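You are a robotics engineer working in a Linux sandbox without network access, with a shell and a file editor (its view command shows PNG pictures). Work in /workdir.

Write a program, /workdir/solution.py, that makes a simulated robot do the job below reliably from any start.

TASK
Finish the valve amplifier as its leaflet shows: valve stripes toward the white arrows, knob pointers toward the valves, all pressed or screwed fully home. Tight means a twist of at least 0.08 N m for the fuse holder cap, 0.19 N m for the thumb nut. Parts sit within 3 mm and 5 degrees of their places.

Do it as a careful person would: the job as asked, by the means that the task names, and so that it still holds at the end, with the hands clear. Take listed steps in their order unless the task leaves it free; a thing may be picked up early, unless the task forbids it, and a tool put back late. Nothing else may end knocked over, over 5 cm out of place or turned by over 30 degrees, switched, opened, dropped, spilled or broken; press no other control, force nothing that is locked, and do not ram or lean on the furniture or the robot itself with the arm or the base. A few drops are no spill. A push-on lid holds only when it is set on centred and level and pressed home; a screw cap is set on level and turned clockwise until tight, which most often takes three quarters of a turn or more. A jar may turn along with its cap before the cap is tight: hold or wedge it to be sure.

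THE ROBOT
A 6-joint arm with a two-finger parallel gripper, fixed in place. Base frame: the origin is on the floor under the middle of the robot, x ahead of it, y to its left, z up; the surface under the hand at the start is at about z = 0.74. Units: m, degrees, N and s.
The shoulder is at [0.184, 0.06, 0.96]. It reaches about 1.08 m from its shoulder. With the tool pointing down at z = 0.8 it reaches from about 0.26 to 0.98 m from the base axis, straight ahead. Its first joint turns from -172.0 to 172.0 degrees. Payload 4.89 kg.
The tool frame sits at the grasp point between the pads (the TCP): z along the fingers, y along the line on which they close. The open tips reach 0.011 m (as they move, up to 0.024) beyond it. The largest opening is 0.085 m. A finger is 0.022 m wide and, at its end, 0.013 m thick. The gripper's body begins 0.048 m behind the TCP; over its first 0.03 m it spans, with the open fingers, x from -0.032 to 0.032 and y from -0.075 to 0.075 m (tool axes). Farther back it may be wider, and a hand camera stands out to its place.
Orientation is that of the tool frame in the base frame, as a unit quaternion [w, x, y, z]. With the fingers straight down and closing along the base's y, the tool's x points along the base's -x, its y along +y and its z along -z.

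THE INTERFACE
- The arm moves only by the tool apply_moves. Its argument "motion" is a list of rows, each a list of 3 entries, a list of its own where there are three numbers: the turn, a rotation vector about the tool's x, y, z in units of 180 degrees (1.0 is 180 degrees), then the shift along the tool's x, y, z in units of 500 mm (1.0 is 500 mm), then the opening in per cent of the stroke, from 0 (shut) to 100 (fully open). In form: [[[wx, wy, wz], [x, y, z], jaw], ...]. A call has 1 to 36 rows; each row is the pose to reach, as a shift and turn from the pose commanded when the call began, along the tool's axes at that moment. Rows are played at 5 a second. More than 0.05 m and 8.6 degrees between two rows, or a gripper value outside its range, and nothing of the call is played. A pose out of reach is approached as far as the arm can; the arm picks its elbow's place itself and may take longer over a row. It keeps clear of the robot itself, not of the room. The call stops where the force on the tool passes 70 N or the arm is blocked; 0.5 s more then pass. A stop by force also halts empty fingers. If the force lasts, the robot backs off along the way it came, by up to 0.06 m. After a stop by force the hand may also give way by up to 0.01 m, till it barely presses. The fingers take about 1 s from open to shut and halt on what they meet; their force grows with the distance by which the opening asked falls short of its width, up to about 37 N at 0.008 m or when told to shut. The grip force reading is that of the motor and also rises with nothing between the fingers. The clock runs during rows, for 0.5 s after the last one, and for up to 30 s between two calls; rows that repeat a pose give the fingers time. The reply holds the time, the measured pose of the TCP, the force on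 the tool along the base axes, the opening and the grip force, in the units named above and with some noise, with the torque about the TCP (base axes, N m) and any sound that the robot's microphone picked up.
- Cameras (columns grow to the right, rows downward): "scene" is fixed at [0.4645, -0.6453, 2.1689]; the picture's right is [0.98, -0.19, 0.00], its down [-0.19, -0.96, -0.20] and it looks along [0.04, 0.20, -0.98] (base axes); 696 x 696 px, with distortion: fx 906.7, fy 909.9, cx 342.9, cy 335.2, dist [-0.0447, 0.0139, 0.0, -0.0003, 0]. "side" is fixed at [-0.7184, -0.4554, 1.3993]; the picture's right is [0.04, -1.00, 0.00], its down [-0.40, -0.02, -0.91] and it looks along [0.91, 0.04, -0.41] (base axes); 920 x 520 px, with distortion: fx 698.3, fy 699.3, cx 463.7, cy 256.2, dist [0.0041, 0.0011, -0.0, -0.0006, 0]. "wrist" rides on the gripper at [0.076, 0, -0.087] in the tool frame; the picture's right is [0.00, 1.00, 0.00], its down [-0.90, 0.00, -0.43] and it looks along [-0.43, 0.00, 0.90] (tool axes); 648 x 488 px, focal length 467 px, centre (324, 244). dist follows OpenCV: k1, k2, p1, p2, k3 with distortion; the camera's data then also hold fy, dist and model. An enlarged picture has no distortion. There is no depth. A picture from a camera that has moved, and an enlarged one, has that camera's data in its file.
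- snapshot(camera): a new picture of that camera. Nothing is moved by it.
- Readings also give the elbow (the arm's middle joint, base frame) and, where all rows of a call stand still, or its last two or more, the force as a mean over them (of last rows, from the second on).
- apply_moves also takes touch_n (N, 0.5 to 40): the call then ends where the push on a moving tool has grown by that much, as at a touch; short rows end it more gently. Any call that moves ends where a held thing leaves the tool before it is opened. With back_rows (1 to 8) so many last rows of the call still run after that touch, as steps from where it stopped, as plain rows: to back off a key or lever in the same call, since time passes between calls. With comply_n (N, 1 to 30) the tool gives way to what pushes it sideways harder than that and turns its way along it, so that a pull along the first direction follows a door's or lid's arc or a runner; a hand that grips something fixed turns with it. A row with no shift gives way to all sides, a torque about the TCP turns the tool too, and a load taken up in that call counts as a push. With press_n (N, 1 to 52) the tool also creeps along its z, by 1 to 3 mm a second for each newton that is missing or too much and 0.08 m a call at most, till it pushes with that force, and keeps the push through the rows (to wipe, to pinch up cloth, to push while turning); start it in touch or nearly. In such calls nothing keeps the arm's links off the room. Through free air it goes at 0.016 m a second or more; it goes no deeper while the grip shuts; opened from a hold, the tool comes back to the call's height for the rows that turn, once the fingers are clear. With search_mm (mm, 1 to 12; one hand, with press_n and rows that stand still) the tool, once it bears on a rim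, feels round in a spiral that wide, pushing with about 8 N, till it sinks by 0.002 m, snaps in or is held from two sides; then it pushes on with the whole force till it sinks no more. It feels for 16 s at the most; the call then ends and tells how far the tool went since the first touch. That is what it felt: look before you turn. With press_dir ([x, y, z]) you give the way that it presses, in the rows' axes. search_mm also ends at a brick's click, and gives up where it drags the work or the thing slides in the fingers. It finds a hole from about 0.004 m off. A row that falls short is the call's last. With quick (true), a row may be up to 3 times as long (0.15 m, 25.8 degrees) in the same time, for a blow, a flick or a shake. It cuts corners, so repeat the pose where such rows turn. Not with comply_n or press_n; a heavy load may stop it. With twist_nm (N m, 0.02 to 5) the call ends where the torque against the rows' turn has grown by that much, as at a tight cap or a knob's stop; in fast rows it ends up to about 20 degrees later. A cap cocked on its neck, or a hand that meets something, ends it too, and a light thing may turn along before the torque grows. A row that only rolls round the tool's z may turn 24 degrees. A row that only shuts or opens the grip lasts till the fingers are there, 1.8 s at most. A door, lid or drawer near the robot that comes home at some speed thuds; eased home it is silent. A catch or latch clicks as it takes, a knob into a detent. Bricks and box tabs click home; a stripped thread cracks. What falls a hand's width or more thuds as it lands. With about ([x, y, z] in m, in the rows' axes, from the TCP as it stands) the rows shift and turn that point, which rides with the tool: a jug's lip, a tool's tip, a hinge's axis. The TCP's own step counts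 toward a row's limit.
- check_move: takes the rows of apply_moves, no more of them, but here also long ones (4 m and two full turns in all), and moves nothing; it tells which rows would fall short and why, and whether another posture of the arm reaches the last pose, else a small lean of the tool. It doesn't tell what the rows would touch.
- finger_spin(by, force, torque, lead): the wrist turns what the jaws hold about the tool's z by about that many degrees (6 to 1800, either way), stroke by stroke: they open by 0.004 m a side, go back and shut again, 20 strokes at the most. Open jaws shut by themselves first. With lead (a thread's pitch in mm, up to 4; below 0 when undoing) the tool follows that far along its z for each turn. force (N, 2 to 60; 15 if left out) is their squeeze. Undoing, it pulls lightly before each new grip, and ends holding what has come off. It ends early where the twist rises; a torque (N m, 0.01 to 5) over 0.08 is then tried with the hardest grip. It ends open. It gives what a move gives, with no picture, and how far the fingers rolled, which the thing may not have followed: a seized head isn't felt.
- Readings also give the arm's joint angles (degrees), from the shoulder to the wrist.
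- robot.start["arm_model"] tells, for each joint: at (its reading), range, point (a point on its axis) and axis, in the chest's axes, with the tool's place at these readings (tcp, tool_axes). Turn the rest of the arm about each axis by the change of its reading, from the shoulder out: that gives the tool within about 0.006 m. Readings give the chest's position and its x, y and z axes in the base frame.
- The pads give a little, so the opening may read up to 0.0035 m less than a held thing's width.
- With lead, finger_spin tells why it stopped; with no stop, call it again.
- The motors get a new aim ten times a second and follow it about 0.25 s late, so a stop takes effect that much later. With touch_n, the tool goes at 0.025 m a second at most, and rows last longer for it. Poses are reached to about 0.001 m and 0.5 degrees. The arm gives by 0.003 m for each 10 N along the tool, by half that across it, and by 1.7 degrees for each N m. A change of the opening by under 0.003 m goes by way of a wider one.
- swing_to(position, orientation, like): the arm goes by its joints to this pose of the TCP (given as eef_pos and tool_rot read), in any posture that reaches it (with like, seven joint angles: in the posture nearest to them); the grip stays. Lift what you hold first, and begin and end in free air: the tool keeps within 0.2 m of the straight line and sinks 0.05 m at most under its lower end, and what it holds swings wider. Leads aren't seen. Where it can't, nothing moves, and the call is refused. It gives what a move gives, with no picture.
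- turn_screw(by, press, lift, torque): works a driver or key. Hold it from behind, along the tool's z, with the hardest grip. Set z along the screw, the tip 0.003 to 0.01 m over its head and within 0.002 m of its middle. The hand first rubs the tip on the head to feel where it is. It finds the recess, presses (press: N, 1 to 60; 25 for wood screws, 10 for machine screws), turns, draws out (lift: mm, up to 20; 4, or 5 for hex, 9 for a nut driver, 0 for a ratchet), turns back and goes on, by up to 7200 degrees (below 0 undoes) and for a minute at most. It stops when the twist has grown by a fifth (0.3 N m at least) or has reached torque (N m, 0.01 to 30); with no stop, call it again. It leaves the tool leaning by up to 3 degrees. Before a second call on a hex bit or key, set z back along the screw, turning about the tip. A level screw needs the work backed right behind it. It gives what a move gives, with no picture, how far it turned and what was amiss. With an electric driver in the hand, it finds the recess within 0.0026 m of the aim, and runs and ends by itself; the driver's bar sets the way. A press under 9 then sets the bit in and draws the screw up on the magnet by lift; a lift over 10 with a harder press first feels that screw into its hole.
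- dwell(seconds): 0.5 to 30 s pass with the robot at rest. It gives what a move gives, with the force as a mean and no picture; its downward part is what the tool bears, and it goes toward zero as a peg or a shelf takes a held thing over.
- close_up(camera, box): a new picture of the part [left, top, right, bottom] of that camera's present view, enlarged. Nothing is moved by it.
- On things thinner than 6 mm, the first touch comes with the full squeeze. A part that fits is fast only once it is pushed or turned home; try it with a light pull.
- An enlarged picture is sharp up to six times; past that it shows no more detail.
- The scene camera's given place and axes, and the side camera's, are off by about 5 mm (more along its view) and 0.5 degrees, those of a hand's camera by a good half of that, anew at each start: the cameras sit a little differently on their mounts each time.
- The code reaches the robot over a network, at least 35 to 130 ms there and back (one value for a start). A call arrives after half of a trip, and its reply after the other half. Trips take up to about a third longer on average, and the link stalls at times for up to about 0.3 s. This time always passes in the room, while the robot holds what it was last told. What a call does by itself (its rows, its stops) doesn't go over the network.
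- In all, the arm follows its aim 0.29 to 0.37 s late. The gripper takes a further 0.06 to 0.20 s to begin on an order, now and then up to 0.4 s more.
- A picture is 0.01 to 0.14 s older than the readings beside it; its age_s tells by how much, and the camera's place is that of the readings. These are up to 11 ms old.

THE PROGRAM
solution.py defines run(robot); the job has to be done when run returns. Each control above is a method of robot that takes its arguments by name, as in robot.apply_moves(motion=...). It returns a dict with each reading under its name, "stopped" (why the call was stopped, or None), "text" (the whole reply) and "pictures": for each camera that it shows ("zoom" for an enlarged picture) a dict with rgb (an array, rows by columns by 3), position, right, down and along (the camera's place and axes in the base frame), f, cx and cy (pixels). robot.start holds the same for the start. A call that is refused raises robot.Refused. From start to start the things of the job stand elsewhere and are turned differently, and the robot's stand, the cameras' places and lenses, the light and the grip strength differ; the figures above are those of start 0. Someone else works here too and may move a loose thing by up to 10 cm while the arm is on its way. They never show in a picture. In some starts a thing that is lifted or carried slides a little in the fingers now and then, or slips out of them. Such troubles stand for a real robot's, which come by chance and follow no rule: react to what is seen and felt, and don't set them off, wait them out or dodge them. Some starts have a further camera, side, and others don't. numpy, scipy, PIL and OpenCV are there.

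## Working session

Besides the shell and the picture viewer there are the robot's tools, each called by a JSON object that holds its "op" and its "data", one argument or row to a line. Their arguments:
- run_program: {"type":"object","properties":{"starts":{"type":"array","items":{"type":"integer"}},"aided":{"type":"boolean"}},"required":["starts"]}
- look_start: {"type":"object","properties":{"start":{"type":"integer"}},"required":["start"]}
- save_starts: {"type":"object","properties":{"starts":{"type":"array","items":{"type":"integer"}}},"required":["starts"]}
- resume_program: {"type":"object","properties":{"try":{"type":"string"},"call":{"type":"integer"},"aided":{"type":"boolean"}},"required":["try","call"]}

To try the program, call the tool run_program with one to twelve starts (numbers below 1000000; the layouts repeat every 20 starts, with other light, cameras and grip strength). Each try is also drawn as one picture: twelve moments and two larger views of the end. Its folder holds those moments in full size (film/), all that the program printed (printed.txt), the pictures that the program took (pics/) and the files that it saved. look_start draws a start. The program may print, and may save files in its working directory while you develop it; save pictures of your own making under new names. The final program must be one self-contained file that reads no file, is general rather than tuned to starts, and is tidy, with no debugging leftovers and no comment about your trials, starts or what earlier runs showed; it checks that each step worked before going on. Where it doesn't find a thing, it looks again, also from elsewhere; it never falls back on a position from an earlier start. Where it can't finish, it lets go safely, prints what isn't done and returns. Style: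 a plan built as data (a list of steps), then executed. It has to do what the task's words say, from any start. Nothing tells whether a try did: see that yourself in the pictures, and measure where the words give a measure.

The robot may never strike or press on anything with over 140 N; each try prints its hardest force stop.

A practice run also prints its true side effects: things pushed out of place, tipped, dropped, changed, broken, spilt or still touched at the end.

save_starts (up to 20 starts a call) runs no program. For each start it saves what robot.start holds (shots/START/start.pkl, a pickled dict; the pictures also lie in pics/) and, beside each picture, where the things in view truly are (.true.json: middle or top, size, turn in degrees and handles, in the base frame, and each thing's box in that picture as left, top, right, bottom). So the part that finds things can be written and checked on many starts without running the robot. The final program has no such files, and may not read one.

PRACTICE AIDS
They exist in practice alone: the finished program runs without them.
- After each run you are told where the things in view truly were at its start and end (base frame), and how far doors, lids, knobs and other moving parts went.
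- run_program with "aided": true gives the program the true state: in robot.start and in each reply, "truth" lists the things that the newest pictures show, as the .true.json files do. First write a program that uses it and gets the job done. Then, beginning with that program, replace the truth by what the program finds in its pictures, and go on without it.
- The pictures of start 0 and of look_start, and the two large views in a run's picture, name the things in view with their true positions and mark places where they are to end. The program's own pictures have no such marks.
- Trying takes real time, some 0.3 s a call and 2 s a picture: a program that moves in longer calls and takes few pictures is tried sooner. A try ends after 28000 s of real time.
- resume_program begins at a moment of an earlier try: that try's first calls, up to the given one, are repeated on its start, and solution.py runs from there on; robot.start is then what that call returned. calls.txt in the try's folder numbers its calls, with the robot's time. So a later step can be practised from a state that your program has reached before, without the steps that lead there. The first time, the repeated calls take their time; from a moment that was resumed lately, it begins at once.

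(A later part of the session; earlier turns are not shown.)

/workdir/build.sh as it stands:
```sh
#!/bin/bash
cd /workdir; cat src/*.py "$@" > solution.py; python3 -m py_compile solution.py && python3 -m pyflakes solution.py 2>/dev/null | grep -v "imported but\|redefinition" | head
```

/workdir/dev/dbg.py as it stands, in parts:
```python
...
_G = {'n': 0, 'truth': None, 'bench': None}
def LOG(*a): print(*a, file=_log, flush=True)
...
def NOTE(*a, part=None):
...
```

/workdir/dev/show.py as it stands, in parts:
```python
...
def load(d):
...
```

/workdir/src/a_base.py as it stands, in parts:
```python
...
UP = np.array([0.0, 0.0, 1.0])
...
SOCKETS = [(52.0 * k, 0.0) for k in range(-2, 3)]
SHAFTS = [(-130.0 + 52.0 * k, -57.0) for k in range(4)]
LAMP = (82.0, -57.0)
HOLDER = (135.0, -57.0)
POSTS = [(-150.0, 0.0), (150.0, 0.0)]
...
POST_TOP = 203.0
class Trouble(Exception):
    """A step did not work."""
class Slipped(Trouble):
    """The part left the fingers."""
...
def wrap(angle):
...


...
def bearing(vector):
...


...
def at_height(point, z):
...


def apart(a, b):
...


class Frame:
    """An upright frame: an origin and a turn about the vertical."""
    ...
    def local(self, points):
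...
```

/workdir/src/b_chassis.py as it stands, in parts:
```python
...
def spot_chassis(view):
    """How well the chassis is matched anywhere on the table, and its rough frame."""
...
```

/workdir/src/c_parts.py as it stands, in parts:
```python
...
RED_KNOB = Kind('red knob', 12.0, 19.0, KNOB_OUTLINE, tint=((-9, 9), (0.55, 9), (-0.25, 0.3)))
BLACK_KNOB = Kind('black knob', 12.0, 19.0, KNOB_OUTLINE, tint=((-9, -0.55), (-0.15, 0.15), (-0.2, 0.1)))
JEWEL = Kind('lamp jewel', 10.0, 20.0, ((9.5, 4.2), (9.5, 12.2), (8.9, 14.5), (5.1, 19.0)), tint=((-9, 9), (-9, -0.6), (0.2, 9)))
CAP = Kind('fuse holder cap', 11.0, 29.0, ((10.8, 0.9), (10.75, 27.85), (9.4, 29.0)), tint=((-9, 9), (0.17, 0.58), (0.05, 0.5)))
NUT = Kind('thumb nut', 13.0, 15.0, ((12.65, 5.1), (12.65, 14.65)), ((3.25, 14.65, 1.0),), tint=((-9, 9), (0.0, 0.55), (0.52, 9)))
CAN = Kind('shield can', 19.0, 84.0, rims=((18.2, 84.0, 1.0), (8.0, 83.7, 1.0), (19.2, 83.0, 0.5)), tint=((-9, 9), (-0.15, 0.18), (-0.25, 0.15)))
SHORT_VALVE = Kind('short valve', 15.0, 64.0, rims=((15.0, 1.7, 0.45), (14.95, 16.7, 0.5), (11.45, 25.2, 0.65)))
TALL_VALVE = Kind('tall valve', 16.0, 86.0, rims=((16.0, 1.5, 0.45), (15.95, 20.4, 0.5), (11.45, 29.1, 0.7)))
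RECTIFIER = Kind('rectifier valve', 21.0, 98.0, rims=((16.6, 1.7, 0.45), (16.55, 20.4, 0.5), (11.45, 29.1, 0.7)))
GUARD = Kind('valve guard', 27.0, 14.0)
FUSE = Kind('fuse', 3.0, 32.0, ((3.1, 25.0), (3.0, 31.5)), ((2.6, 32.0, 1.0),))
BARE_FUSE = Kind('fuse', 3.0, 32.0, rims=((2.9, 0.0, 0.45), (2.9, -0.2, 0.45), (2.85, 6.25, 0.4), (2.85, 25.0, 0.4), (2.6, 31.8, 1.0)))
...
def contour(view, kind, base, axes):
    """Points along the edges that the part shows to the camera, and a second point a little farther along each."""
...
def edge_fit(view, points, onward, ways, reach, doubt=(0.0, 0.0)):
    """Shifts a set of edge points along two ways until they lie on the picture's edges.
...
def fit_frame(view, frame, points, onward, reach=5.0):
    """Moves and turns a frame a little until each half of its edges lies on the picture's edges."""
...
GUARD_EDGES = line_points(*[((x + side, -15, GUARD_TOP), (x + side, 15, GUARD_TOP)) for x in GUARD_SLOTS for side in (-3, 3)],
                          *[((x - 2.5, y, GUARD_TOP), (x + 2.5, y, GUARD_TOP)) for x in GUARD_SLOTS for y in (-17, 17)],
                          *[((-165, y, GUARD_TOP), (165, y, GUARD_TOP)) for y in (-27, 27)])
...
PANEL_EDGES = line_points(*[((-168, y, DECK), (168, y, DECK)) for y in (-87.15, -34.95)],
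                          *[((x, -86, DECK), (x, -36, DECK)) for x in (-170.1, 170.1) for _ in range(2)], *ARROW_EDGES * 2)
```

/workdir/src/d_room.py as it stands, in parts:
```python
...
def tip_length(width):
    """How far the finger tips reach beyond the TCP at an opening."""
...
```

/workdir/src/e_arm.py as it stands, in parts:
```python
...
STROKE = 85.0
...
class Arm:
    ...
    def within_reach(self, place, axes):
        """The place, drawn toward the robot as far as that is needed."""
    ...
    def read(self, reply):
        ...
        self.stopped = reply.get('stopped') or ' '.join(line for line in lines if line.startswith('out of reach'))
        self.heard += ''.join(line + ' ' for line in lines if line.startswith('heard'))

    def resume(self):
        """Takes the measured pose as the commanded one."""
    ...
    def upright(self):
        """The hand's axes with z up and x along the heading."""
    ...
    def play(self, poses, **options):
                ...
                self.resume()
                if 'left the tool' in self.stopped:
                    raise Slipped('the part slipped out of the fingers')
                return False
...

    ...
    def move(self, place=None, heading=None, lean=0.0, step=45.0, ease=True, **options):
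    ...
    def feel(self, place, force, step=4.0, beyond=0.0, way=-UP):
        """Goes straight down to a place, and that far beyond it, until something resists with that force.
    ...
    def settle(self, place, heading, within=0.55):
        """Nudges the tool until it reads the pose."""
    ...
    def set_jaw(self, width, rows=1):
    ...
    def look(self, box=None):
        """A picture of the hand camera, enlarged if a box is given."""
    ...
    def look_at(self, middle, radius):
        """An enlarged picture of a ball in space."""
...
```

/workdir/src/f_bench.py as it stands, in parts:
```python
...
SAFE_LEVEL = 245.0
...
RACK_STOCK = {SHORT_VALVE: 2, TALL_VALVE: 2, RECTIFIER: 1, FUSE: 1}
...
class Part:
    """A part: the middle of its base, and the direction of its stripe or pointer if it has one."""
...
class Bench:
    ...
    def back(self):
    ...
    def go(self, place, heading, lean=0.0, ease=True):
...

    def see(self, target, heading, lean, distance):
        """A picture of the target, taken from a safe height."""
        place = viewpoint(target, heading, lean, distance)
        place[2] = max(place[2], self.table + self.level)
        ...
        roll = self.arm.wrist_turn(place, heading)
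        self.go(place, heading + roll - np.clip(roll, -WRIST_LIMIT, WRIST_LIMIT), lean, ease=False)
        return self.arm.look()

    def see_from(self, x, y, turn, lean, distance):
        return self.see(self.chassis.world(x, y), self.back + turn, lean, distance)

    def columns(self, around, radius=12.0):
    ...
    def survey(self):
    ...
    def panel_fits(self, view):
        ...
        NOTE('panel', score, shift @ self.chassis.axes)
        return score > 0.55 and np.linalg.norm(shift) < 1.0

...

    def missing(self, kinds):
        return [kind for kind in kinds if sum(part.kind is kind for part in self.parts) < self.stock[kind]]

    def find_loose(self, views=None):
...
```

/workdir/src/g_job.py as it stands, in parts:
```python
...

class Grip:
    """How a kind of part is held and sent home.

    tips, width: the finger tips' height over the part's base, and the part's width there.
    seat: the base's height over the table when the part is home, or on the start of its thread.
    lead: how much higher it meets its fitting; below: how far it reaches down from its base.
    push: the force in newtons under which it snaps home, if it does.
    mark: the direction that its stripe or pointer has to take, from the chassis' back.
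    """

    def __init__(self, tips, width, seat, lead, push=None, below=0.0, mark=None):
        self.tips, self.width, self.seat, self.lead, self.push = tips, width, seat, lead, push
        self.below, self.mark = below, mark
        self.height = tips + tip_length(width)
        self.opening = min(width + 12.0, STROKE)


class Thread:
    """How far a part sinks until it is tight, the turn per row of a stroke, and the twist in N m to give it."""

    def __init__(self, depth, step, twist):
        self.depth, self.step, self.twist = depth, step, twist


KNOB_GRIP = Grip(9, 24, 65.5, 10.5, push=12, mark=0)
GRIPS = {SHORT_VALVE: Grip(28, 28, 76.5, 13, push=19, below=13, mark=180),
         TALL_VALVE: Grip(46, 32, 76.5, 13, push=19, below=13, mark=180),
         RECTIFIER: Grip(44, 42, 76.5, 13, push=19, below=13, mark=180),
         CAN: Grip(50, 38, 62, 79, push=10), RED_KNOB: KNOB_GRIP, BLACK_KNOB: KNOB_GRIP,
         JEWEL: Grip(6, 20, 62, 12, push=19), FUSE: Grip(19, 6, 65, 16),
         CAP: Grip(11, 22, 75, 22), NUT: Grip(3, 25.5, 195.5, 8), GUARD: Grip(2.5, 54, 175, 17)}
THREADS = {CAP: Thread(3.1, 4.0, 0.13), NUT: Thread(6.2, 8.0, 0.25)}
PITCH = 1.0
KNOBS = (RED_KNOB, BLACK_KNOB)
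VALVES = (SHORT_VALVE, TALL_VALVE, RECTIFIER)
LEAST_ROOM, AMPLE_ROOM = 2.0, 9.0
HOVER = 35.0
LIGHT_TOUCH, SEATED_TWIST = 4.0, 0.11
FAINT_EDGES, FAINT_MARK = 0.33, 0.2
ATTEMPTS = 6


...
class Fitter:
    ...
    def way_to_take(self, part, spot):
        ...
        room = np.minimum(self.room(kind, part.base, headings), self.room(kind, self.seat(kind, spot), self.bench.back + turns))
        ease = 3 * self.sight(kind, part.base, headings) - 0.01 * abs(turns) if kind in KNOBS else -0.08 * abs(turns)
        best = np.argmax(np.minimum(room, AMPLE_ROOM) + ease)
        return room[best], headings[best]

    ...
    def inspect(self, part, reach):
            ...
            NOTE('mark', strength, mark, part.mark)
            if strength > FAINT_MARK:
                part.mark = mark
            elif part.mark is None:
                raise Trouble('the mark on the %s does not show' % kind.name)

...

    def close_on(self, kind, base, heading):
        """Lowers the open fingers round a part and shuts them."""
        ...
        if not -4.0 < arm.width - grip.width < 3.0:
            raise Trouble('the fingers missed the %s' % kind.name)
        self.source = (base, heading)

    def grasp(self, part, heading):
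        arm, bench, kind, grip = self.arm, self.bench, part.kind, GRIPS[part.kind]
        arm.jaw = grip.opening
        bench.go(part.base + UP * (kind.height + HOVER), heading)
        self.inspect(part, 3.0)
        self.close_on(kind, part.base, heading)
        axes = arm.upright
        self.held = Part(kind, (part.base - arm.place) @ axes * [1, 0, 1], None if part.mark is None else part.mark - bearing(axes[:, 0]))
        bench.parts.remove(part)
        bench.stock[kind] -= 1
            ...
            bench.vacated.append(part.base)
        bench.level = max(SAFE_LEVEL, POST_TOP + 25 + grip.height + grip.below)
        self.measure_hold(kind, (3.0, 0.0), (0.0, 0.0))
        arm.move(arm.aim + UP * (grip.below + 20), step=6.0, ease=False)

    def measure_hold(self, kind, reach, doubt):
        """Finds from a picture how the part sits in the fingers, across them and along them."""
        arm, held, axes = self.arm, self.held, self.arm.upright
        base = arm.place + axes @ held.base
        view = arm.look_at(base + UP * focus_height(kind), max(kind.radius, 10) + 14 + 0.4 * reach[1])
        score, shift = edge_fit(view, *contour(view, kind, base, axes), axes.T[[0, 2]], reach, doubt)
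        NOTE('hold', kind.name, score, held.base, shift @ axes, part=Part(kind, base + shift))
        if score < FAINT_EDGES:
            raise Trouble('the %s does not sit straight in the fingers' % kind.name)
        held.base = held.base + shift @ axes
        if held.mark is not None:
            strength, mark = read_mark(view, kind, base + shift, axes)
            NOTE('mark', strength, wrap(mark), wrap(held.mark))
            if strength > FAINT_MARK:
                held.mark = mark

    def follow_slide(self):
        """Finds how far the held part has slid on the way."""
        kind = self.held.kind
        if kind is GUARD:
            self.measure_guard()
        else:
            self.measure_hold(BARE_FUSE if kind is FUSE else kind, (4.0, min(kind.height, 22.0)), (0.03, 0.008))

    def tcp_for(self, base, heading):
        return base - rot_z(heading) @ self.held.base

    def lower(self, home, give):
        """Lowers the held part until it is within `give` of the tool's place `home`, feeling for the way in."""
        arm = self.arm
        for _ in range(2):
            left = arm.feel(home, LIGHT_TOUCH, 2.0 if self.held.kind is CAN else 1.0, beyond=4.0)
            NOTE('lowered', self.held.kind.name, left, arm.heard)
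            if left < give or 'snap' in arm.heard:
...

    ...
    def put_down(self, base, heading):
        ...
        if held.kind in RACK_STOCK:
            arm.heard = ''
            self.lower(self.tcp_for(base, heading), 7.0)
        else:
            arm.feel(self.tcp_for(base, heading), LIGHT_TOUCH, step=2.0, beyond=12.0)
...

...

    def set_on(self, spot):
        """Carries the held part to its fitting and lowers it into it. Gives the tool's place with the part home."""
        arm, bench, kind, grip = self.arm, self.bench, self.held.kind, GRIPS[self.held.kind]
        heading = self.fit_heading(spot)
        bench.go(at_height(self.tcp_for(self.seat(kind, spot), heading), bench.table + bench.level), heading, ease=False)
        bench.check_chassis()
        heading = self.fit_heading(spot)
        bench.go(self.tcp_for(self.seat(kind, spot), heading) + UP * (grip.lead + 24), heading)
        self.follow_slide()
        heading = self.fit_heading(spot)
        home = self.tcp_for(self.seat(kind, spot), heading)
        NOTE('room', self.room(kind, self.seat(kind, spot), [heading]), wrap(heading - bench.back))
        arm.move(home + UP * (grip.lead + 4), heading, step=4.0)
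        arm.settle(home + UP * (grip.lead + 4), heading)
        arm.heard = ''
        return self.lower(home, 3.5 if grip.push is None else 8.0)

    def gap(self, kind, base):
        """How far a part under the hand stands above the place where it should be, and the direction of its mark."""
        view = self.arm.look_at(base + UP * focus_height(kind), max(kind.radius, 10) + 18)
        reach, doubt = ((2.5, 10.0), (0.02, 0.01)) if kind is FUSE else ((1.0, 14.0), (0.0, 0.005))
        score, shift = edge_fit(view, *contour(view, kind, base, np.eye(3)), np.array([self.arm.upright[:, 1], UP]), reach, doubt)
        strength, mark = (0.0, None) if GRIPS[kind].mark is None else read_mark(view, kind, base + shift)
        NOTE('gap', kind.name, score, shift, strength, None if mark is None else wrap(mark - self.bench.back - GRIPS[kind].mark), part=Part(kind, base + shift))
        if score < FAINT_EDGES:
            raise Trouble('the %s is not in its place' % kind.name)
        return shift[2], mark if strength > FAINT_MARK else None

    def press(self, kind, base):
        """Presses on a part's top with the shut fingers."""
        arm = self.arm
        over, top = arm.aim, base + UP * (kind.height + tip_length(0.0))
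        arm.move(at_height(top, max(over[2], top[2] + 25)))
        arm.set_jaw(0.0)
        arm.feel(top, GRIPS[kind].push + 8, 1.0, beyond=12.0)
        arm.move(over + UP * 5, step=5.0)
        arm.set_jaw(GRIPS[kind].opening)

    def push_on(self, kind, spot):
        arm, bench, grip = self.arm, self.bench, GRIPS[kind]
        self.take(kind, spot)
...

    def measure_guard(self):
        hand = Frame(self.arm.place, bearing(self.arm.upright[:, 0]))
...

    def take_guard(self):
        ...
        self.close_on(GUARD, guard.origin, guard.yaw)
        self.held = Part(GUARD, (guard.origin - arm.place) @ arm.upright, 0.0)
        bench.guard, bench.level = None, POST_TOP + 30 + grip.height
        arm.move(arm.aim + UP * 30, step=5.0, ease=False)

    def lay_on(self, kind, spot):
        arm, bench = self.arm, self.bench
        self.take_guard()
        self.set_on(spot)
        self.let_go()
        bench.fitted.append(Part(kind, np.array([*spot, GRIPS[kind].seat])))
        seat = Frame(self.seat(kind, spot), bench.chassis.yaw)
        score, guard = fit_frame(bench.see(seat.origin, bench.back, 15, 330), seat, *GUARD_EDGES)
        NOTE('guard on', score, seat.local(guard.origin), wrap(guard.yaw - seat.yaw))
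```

```bash
cd /workdir && python3 - <<'EOF'
import re
p='src/g_job.py'; s=open(p).read()
def rep(a,b,cnt=1):
    global s
    assert s.count(a)>=1,a
    s=s.replace(a,b,cnt)
def between(a,b,new):
    global s
    i=s.index(a); j=s.index(b,i) if b else len(s)
    s=s[:i]+new+s[j:]
between('class Grip:','PITCH = 1.0','''class Grip:
    """How a kind of part is held and sent home.

    tips, width: the finger tips' height over the part's base, and the part's width there.
    seat: the base's height over the table when the part is home, or on the start of its thread.
    lead: how much higher it meets its fitting; below: how far it reaches down from its base.
    give: how far short of home a light touch may leave it once it has found its way in.
    push: the force in newtons under which it snaps home, if it does.
    mark: the direction that its stripe or pointer has to take, from the chassis' back.
    """

    def __init__(self, tips, width, seat, lead, below=0.0, give=3.5, push=None, mark=None):
        self.width, self.seat, self.lead, self.below = width, seat, lead, below
        self.give, self.push, self.mark = give, push, mark
        self.height = tips + tip_length(width)
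        self.opening = min(width + 12.0, STROKE)


class Thread:
    """How far a part sinks until it is tight, the turn per row of a stroke, and the twist in N m that counts as tight."""

    def __init__(self, depth, step, twist):
        self.depth, self.step, self.twist = depth, step, twist


KNOB_GRIP = Grip(9, 24, 65.5, 10.5, give=10.4, push=12, mark=0)
GRIPS = {SHORT_VALVE: Grip(28, 28, 76.5, 13, below=13, give=9.8, push=19, mark=180),
         TALL_VALVE: Grip(46, 32, 76.5, 13, below=13, give=9.8, push=19, mark=180),
         RECTIFIER: Grip(44, 42, 76.5, 13, below=13, give=9.8, push=19, mark=180),
         CAN: Grip(50, 38, 62, 79, give=7.0, push=10), RED_KNOB: KNOB_GRIP, BLACK_KNOB: KNOB_GRIP,
         JEWEL: Grip(6, 20, 62, 12, give=6.0, push=19), FUSE: Grip(19, 6, 65, 16),
         CAP: Grip(11, 22, 75, 22), NUT: Grip(3, 25.5, 195.5, 8), GUARD: Grip(2.5, 54, 175, 17)}
THREADS = {CAP: Thread(3.1, 4.0, 0.08), NUT: Thread(6.2, 8.0, 0.19)}
''')
rep("LEAST_ROOM, AMPLE_ROOM = 2.0, 9.0","LEAST_ROOM, ENOUGH_ROOM, AMPLE_ROOM = 2.0, 5.0, 9.0")
rep("FAINT_EDGES, FAINT_MARK = 0.33, 0.2\nATTEMPTS = 6\n","FAINT_EDGES, FAINT_MARK = 0.33, 0.15\nMARK_TOLERANCE = 4.0\n")
rep('''        ease = 3 * self.sight(kind, part.base, headings) - 0.01 * abs(turns) if kind in KNOBS else -0.08 * abs(turns)
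        best = np.argmax(np.minimum(room, AMPLE_ROOM) + ease)
''','''        if kind in KNOBS:
            best = np.argmax(np.minimum(room, AMPLE_ROOM) + 3 * self.sight(kind, part.base, headings) - 0.01 * abs(turns))
        else:
            best = np.argmax(np.minimum(room, ENOUGH_ROOM) - 0.08 * abs(turns))
''')
rep('''            if strength > FAINT_MARK:
                part.mark = mark
''','''            if strength > 2 * FAINT_MARK:
                part.mark = mark
''')
between('    def measure_hold(','    def tcp_for(','''    def measure_hold(self, kind, reach, doubt):
        """Finds from a picture how the part sits in the fingers: across them, along them and, if that matters, turned."""
        arm, held, axes = self.arm, self.held, self.arm.upright
        base = arm.place + axes @ held.base
        view = arm.look_at(base + UP * focus_height(kind), max(kind.radius, 10) + 14 + 0.4 * reach[1])
        score, shift = edge_fit(view, *contour(view, kind, base, axes), axes.T[[0, 2]], reach, doubt)
        if held.mark is not None:
            score, further = edge_fit(view, *contour(view, kind, base + shift, axes), axes.T, 1.5)
            shift = shift + further
        NOTE('hold', kind.name, score, held.base, shift @ axes, part=Part(kind, base + shift))
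        if score < FAINT_EDGES:
            raise Trouble('the %s does not sit straight in the fingers' % kind.name)
        held.base = held.base + shift @ axes
        if held.mark is not None:
            strength, mark = read_mark(view, kind, base + shift, axes)
            NOTE('mark', strength, wrap(mark), wrap(held.mark))
            if strength > FAINT_MARK and abs(wrap(mark - held.mark)) < 40:
                held.mark = mark

    def holding(self):
        return self.held is not None and self.arm.width > max(GRIPS[self.held.kind].width - 8.0, 1.5)

    def follow_slide(self):
        """Finds how far the held part has slid on the way."""
        kind = self.held.kind
        if not self.holding():
            raise Trouble('the %s slipped out of the fingers' % kind.name)
        if kind is GUARD:
            self.measure_guard()
        else:
            self.measure_hold(BARE_FUSE if kind is FUSE else kind, (4.0, min(kind.height, 22.0)), (0.03, 0.008))

''')
between('    def set_on(','    def measure_guard(','''    def set_on(self, spot):
        """Carries the held part to its fitting and lowers it into it. Gives the tool's place with the part home."""
        arm, bench, kind, grip = self.arm, self.bench, self.held.kind, GRIPS[self.held.kind]
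        seat, heading = self.seat(kind, spot), self.fit_heading(spot)
        if kind is not GUARD:
            bench.go(at_height(self.tcp_for(seat, heading), bench.table + bench.level), heading, ease=False)
            bench.check_chassis()
        bench.go(self.tcp_for(seat, heading) + UP * (grip.lead + 24), heading)
        self.follow_slide()
        heading = self.fit_heading(spot)
        home = self.tcp_for(seat, heading)
        NOTE('room', self.room(kind, seat, [heading]), wrap(heading - bench.back))
        arm.move(home + UP * (grip.lead + 4), heading, step=4.0)
        arm.settle(home + UP * (grip.lead + 4), heading)
        return self.lower(home, grip.give)

    def leave(self, base):
        """Leaves the held part on the chassis."""
        self.bench.fitted.append(Part(self.held.kind, self.bench.chassis.local(base)))
        self.let_go()

    def examine(self, kind, base):
        """How far a part stands above the place where it should be, and by how much its mark is off."""
        arm, bench, grip = self.arm, self.bench, GRIPS[kind]
        if kind in VALVES:
            bench.face(base, bench.back, -12, 320)
        view = arm.look_at(base + UP * focus_height(kind), max(kind.radius, 10) + 18)
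        reach, doubt = ((2.5, 3.0), (0.0, 0.0)) if kind is FUSE else ((2.5 if grip.push else 1.0, 14.0), (0.0, 0.005))
        score, shift = edge_fit(view, *contour(view, kind, base, np.eye(3)), np.array([arm.upright[:, 1], UP]), reach, doubt)
        strength, mark = (0.0, 0.0) if grip.mark is None else read_mark(view, kind, base + shift)
        NOTE('gap', kind.name, score, shift, strength, None if grip.mark is None else wrap(mark - bench.back - grip.mark), part=Part(kind, base + shift))
        if score < FAINT_EDGES:
            return np.inf, 0.0
        return shift[2], wrap(mark - bench.back - grip.mark) if strength > FAINT_MARK else 0.0

    def press(self, kind, base, heading):
        """Presses on a part's top with the shut fingers."""
        arm = self.arm
        top = base + UP * (kind.height + tip_length(0.0))
        self.approach(top + UP * 25, heading)
        arm.set_jaw(0.0)
        arm.feel(top, GRIPS[kind].push + 8, 1.0, beyond=12.0)
        arm.move(top + UP * 20, step=5.0)
        arm.set_jaw(GRIPS[kind].opening)

    def take_off(self, base, heading):
        """Takes the part that was fitted last back into the hand."""
        arm, part = self.arm, self.bench.fitted[-1]
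        kind, grip = part.kind, GRIPS[part.kind]
        arm.jaw = grip.opening
        self.approach(base + UP * (kind.height + HOVER), heading)
        self.close_on(kind, base, heading)
        self.bench.fitted.pop()
        self.hold(Part(kind, base, None if grip.mark is None else self.bench.back + grip.mark))
        NOTE('pull', arm.feel(arm.aim + UP * (grip.lead + 10), 30.0, 1.0, way=UP), arm.heard)
        self.follow_slide()

    def push_on(self, kind, spot):
        arm, grip, seat = self.arm, GRIPS[kind], self.seat(kind, spot)
        self.take(kind, spot)
        home = self.set_on(spot)
        heading = arm.heading
        if grip.push is not None and 'snap' not in arm.heard:
            arm.feel(home, grip.push, 1.0, beyond=0.33 * grip.push + 5)
            NOTE('pushed', kind.name, arm.place - home, arm.heard)
        arm.move(at_height(home, arm.place[2]), ease=False)
        self.leave(seat)
        gap, twist = self.examine(kind, seat)
        for _ in range(2):
            if grip.push is not None and 'snap' not in arm.heard and gap < np.inf:
                self.press(kind, seat, heading)
                gap, twist = self.examine(kind, seat)
        home = 'snap' in arm.heard or gap < (1.5 if grip.push else 4.0)
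        if not home or abs(twist) > MARK_TOLERANCE or FORCE(kind):
            self.take_off(seat, heading)
            raise Trouble('the %s did not sit right' % kind.name)

    def regrip(self, kind, place, heading):
        arm = self.arm
        arm.set_jaw(GRIPS[kind].width + 8)
        arm.move(place, heading, ease=False)
        arm.settle(place, heading)
        arm.set_jaw(0.0)
        if abs(arm.width - GRIPS[kind].width) > 3.0:
            raise Trouble('the %s is not on its thread' % kind.name)

    def tighten(self, thread, sweep):
        """Turns on in small steps and stops under load. Tells whether the wrist felt the twist that counts as tight."""
        twists = []
        while len(twists) < min(sweep, 100.0) / 2.0 and max(twists, default=0.0) < thread.twist + 0.07:
            self.arm.turn(2.0, 2.0)
            twists.append(self.arm.twist)
        NOTE('tighten', (100 * np.array(twists)).astype(int))
        return twists[-1] >= thread.twist + 0.07 or np.mean(sorted(twists)[-5:]) > thread.twist + 0.03

    def screw_on(self, kind, spot):
        arm, bench, grip, thread = self.arm, self.bench, GRIPS[kind], THREADS[kind]
        tight = self.seat(kind, spot) - UP * thread.depth
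        self.take(kind, spot)
        first, sweep = self.free_stroke(kind, tight)
        NOTE('stroke', wrap(first - bench.back), sweep)
        self.set_on(spot)
        self.held.base = -UP * grip.height
        turned, seated = 0.0, False
        while True:
            roll = arm.roll
            if seated and self.tighten(thread, sweep):
                break
            left = max(thread.depth - PITCH * turned / 360, 0.0)
            seated = not seated and not arm.turn(sweep, thread.step, min(PITCH * sweep / 360, left), twist_nm=SEATED_TWIST)
            turned += arm.roll - roll
            if turned > 360 * (thread.depth / PITCH + 3):
                raise Trouble('the %s does not get tight' % kind.name)
            self.regrip(kind, tight + UP * (grip.height + max(thread.depth - PITCH * turned / 360, 0.0)), first)
        NOTE('seated', kind.name, turned, arm.heard)
        self.leave(tight)
        if self.examine(kind, tight)[0] > 2.0 and turned < 300 * thread.depth / PITCH:
            raise Trouble('the %s is tight but not home' % kind.name)

''')
rep('''        for _ in range(2):
            left = arm.feel(home, LIGHT_TOUCH''','''        arm.heard = ''
        for _ in range(2):
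            left = arm.feel(home, LIGHT_TOUCH''')
rep('''            arm.heard = ''
            self.lower(self.tcp_for(base, heading), 7.0)''','''            self.lower(self.tcp_for(base, heading), 7.0)''')
rep('''            raise Trouble('the fingers missed the %s' % kind.name)
        self.source = (base, heading)
''','''            raise Trouble('the fingers missed the %s' % kind.name)

    def hold(self, part):
        """Notes that the fingers have shut on a part."""
        axes, grip = self.arm.upright, GRIPS[part.kind]
        mark = None if part.mark is None else part.mark - bearing(axes[:, 0])
        self.held = Part(part.kind, (part.base - self.arm.place) @ axes * [1, 0, 1], mark)
        self.bench.level = max(SAFE_LEVEL, POST_TOP + 20 + grip.height + grip.below)
''')
rep('''        axes = arm.upright
        self.held = Part(kind, (part.base - arm.place) @ axes * [1, 0, 1], None if part.mark is None else part.mark - bearing(axes[:, 0]))
''','''        self.hold(part)
        self.source = (part.base, heading)
''')
rep('''        bench.level = max(SAFE_LEVEL, POST_TOP + 25 + grip.height + grip.below)
''','')
rep('''    def close_on(''','''    def approach(self, place, heading):
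        """Goes to a place, straight if the hand is over it already."""
        if apart(self.arm.aim, place) < 5 and abs(wrap(heading - self.arm.heading)) < 5:
            self.arm.move(place, heading, step=10.0)
        else:
            self.bench.go(place, heading)

    def close_on(''')
rep('''        self.held = Part(GUARD, (guard.origin - arm.place) @ arm.upright, 0.0)
        bench.guard, bench.level = None, POST_TOP + 30 + grip.height
''','''        self.hold(Part(GUARD, guard.origin, guard.yaw))
        self.source, bench.guard = (guard.origin, guard.yaw), None
''')
between('    def lay_on(',None,'''    def lay_on(self, kind, spot):
        bench, seat = self.bench, Frame(self.seat(kind, spot), self.bench.chassis.yaw)
        bench.check_chassis()
        self.take_guard()
        self.set_on(spot)
        heading = self.arm.heading
        self.leave(seat.origin)
        score, guard = fit_frame(bench.see(seat.origin, bench.back, 15, 330), seat, *GUARD_EDGES)
        NOTE('guard on', score, seat.local(guard.origin), wrap(guard.yaw - seat.yaw))
        if score < 0.45 or apart(guard.origin, seat.origin) > 2.5:
            raise Trouble('the guard does not lie on its posts')

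    # ------------------------------------------------------------ after a trouble

    def clear_hand(self):
        """Puts back what the hand holds and lifts it clear."""
        arm = self.arm
        arm.resume()
        if self.holding():
            arm.move(arm.aim + UP * 30, step=5.0)
            self.put_down(*self.source)
        else:
            self.held, self.bench.level = None, SAFE_LEVEL
            arm.set_jaw(min(max(arm.width + 8.0, arm.jaw), STROKE))
            arm.move(arm.within_reach(arm.aim + UP * 30, arm.aim_axes), step=10.0)

    def recover(self, kind):
        self.clear_hand()
        self.bench.find_again(kind)
''')
open(p,'w').write(s)

p='src/f_bench.py'; s=open(p).read()
rep('''    def see(self, target, heading, lean, distance):
        """A picture of the target, taken from a safe height."""
''','''    def face(self, target, heading, lean, distance):
        """Turns the hand camera to the target, from a safe height."""
''')
rep('''lean, ease=False)
        return self.arm.look()
''','''lean, ease=False)

    def see(self, target, heading, lean, distance):
        self.face(target, heading, lean, distance)
        return self.arm.look()
''')
between('        return score > 0.55 and np.linalg.norm(shift) < 1.0','    def missing(','''        return score > 0.45 and np.linalg.norm(shift) < 1.0

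    def check_chassis(self):
        if not self.panel_fits(self.arm.look()) and not self.panel_fits(self.see_from(0, 60, 0, 10, 480)):
            raise Trouble('the chassis is not where it was')

    def follow_chassis(self):
        """Finds the chassis anew if it has been moved."""
        for turn in (0, 30, -30):
            view = self.see_from(0, 60, turn, 10, 480)
            if self.panel_fits(view):
                return
            _, rough = spot_chassis(view)
            score, chassis = fit_frame(view, Frame(at_height(rough.origin, self.table), rough.yaw), *PANEL_EDGES, reach=8.0)
            NOTE('chassis anew', score, self.chassis.local(chassis.origin), wrap(chassis.yaw - self.chassis.yaw))
            if score > 0.55:
                self.chassis = chassis
                return
        raise Trouble('the chassis was not found again')

    def find_again(self, kind):
        self.follow_chassis()
        if kind is GUARD:
            self.find_guard()
        elif kind in RACK_STOCK:
            self.find_rack()
        else:
            self.find_loose()

''')
open(p,'w').write(s)
EOF
cat > src/h_plan.py <<'EOF'


# ---------------------------------------------------------------- the plan

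ATTEMPTS = 6
# The leaflet's steps as (action, part, place on the chassis, name of the place).
PLAN = [
    (Fitter.push_on, SHORT_VALVE, SOCKETS[0], 'socket 1'),
    (Fitter.push_on, SHORT_VALVE, SOCKETS[1], 'socket 2'),
    (Fitter.push_on, TALL_VALVE, SOCKETS[2], 'socket 3'),
    (Fitter.push_on, TALL_VALVE, SOCKETS[3], 'socket 4'),
    (Fitter.push_on, RECTIFIER, SOCKETS[4], 'socket 5'),
    (Fitter.push_on, CAN, SOCKETS[0], 'valve 1'),
    (Fitter.push_on, CAN, SOCKETS[1], 'valve 2'),
    (Fitter.push_on, RED_KNOB, SHAFTS[0], 'shaft 1'),
    (Fitter.push_on, BLACK_KNOB, SHAFTS[1], 'shaft 2'),
    (Fitter.push_on, BLACK_KNOB, SHAFTS[2], 'shaft 3'),
    (Fitter.push_on, RED_KNOB, SHAFTS[3], 'shaft 4'),
    (Fitter.push_on, JEWEL, LAMP, 'the lamp'),
    (Fitter.push_on, FUSE, HOLDER, 'the fuse holder'),
    (Fitter.screw_on, CAP, HOLDER, 'the fuse holder'),
    (Fitter.lay_on, GUARD, (0.0, 0.0), 'the posts'),
    (Fitter.screw_on, NUT, POSTS[0], 'the left post'),
    (Fitter.screw_on, NUT, POSTS[1], 'the right post'),
]


def carry_out(fitter, action, kind, spot):
    """Does one step. After a trouble it clears the hand, looks again and has another go."""
    fitted = len(fitter.bench.fitted)
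    for attempt in range(ATTEMPTS):
        NOTE('==', kind.name, attempt)
        try:
            if attempt:
                fitter.recover(kind)
            return action(fitter, kind, spot)
        except Trouble as trouble:
            print('%s: %s' % (kind.name, trouble))
            NOTE('!!', trouble)
            if len(fitter.bench.fitted) > fitted:
                break
    raise Trouble('the %s could not be fitted' % kind.name)


def run(robot):
    fitter, steps = Fitter(robot), list(PLAN)
    try:
        fitter.bench.survey()
        while steps:
            carry_out(fitter, *steps[0][:3])
            steps.pop(0)
    except (Trouble, robot.Refused) as trouble:
        print('Stopped: %s' % trouble)
    try:
        fitter.clear_hand()
    except (Trouble, robot.Refused) as trouble:
        print('The hand may not be clear: %s' % trouble)
    for _, kind, _, place in steps:
        print('Not done: the %s on %s' % (kind.name, place))
    if not steps:
        print('The amplifier is finished.')
EOF
cat > dev/x_pull.py <<'EOF'

_done = set()
def FORCE(kind):
    if abs(_G['arm'].robot.start['eef_pos'][0] - 0.4028) < 0.002 and kind not in _done:
        _done.add(kind); return True
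    return False
_run = run
def run(robot):
    try: _run(robot)
    except Exception as e: LOG(traceback.format_exc()); print('failed', repr(e))
EOF
grep -n "Slipped" src/*.py; ./build.sh dev/dbg.py dev/x_pull.py; sed -n '/def lower/,/def let_go/p' src/g_job.py
```

```text
src/a_base.py:31:class Slipped(Trouble):
src/e_arm.py:99:                    raise Slipped('the part slipped out of the fingers')
    def lower(self, home, give):
        """Lowers the held part until it is within `give` of the tool's place `home`, feeling for the way in."""
        arm = self.arm
        arm.heard = ''
        for _ in range(2):
            left = arm.feel(home, LIGHT_TOUCH, 2.0 if self.held.kind is CAN else 1.0, beyond=4.0)
            NOTE('lowered', self.held.kind.name, left, arm.heard)
            if left < give or 'snap' in arm.heard:
                return home
            arm.search(8.0)
            NOTE('searched', arm.place - home, arm.heard)
            home = at_height(arm.place, home[2])
            if arm.place[2] - home[2] < give or 'snap' in arm.heard:
                return home
        raise Trouble('the %s did not go in' % self.held.kind.name)

    def let_go(self):
```

```bash
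cd /workdir && python3 - <<'EOF'
p='src/g_job.py'; s=open(p).read()
s=s.replace('''        return self.held is not None and self.arm.width > max(GRIPS[self.held.kind].width - 8.0, 1.5)
''','''        arm = self.arm
        return self.held is not None and not arm.slipped and arm.width > max(GRIPS[self.held.kind].width - 8.0, 1.5)
''')
open(p,'w').write(s)
p='src/e_arm.py'; s=open(p).read()
s=s.replace('''                if 'left the tool' in self.stopped:
                    raise Slipped(''','''                if self.slipped:
                    raise Trouble(''')
s=s.replace('''        self.heard += ''','''        self.slipped = 'left the tool' in self.stopped
        self.heard += ''')
open(p,'w').write(s)
p='src/a_base.py'; s=open(p).read()
s=s.replace('''class Slipped(Trouble):
    """The part left the fingers."""


''','')
open(p,'w').write(s)
EOF
./build.sh dev/dbg.py dev/x_pull.py
```

```text
(no output)
```

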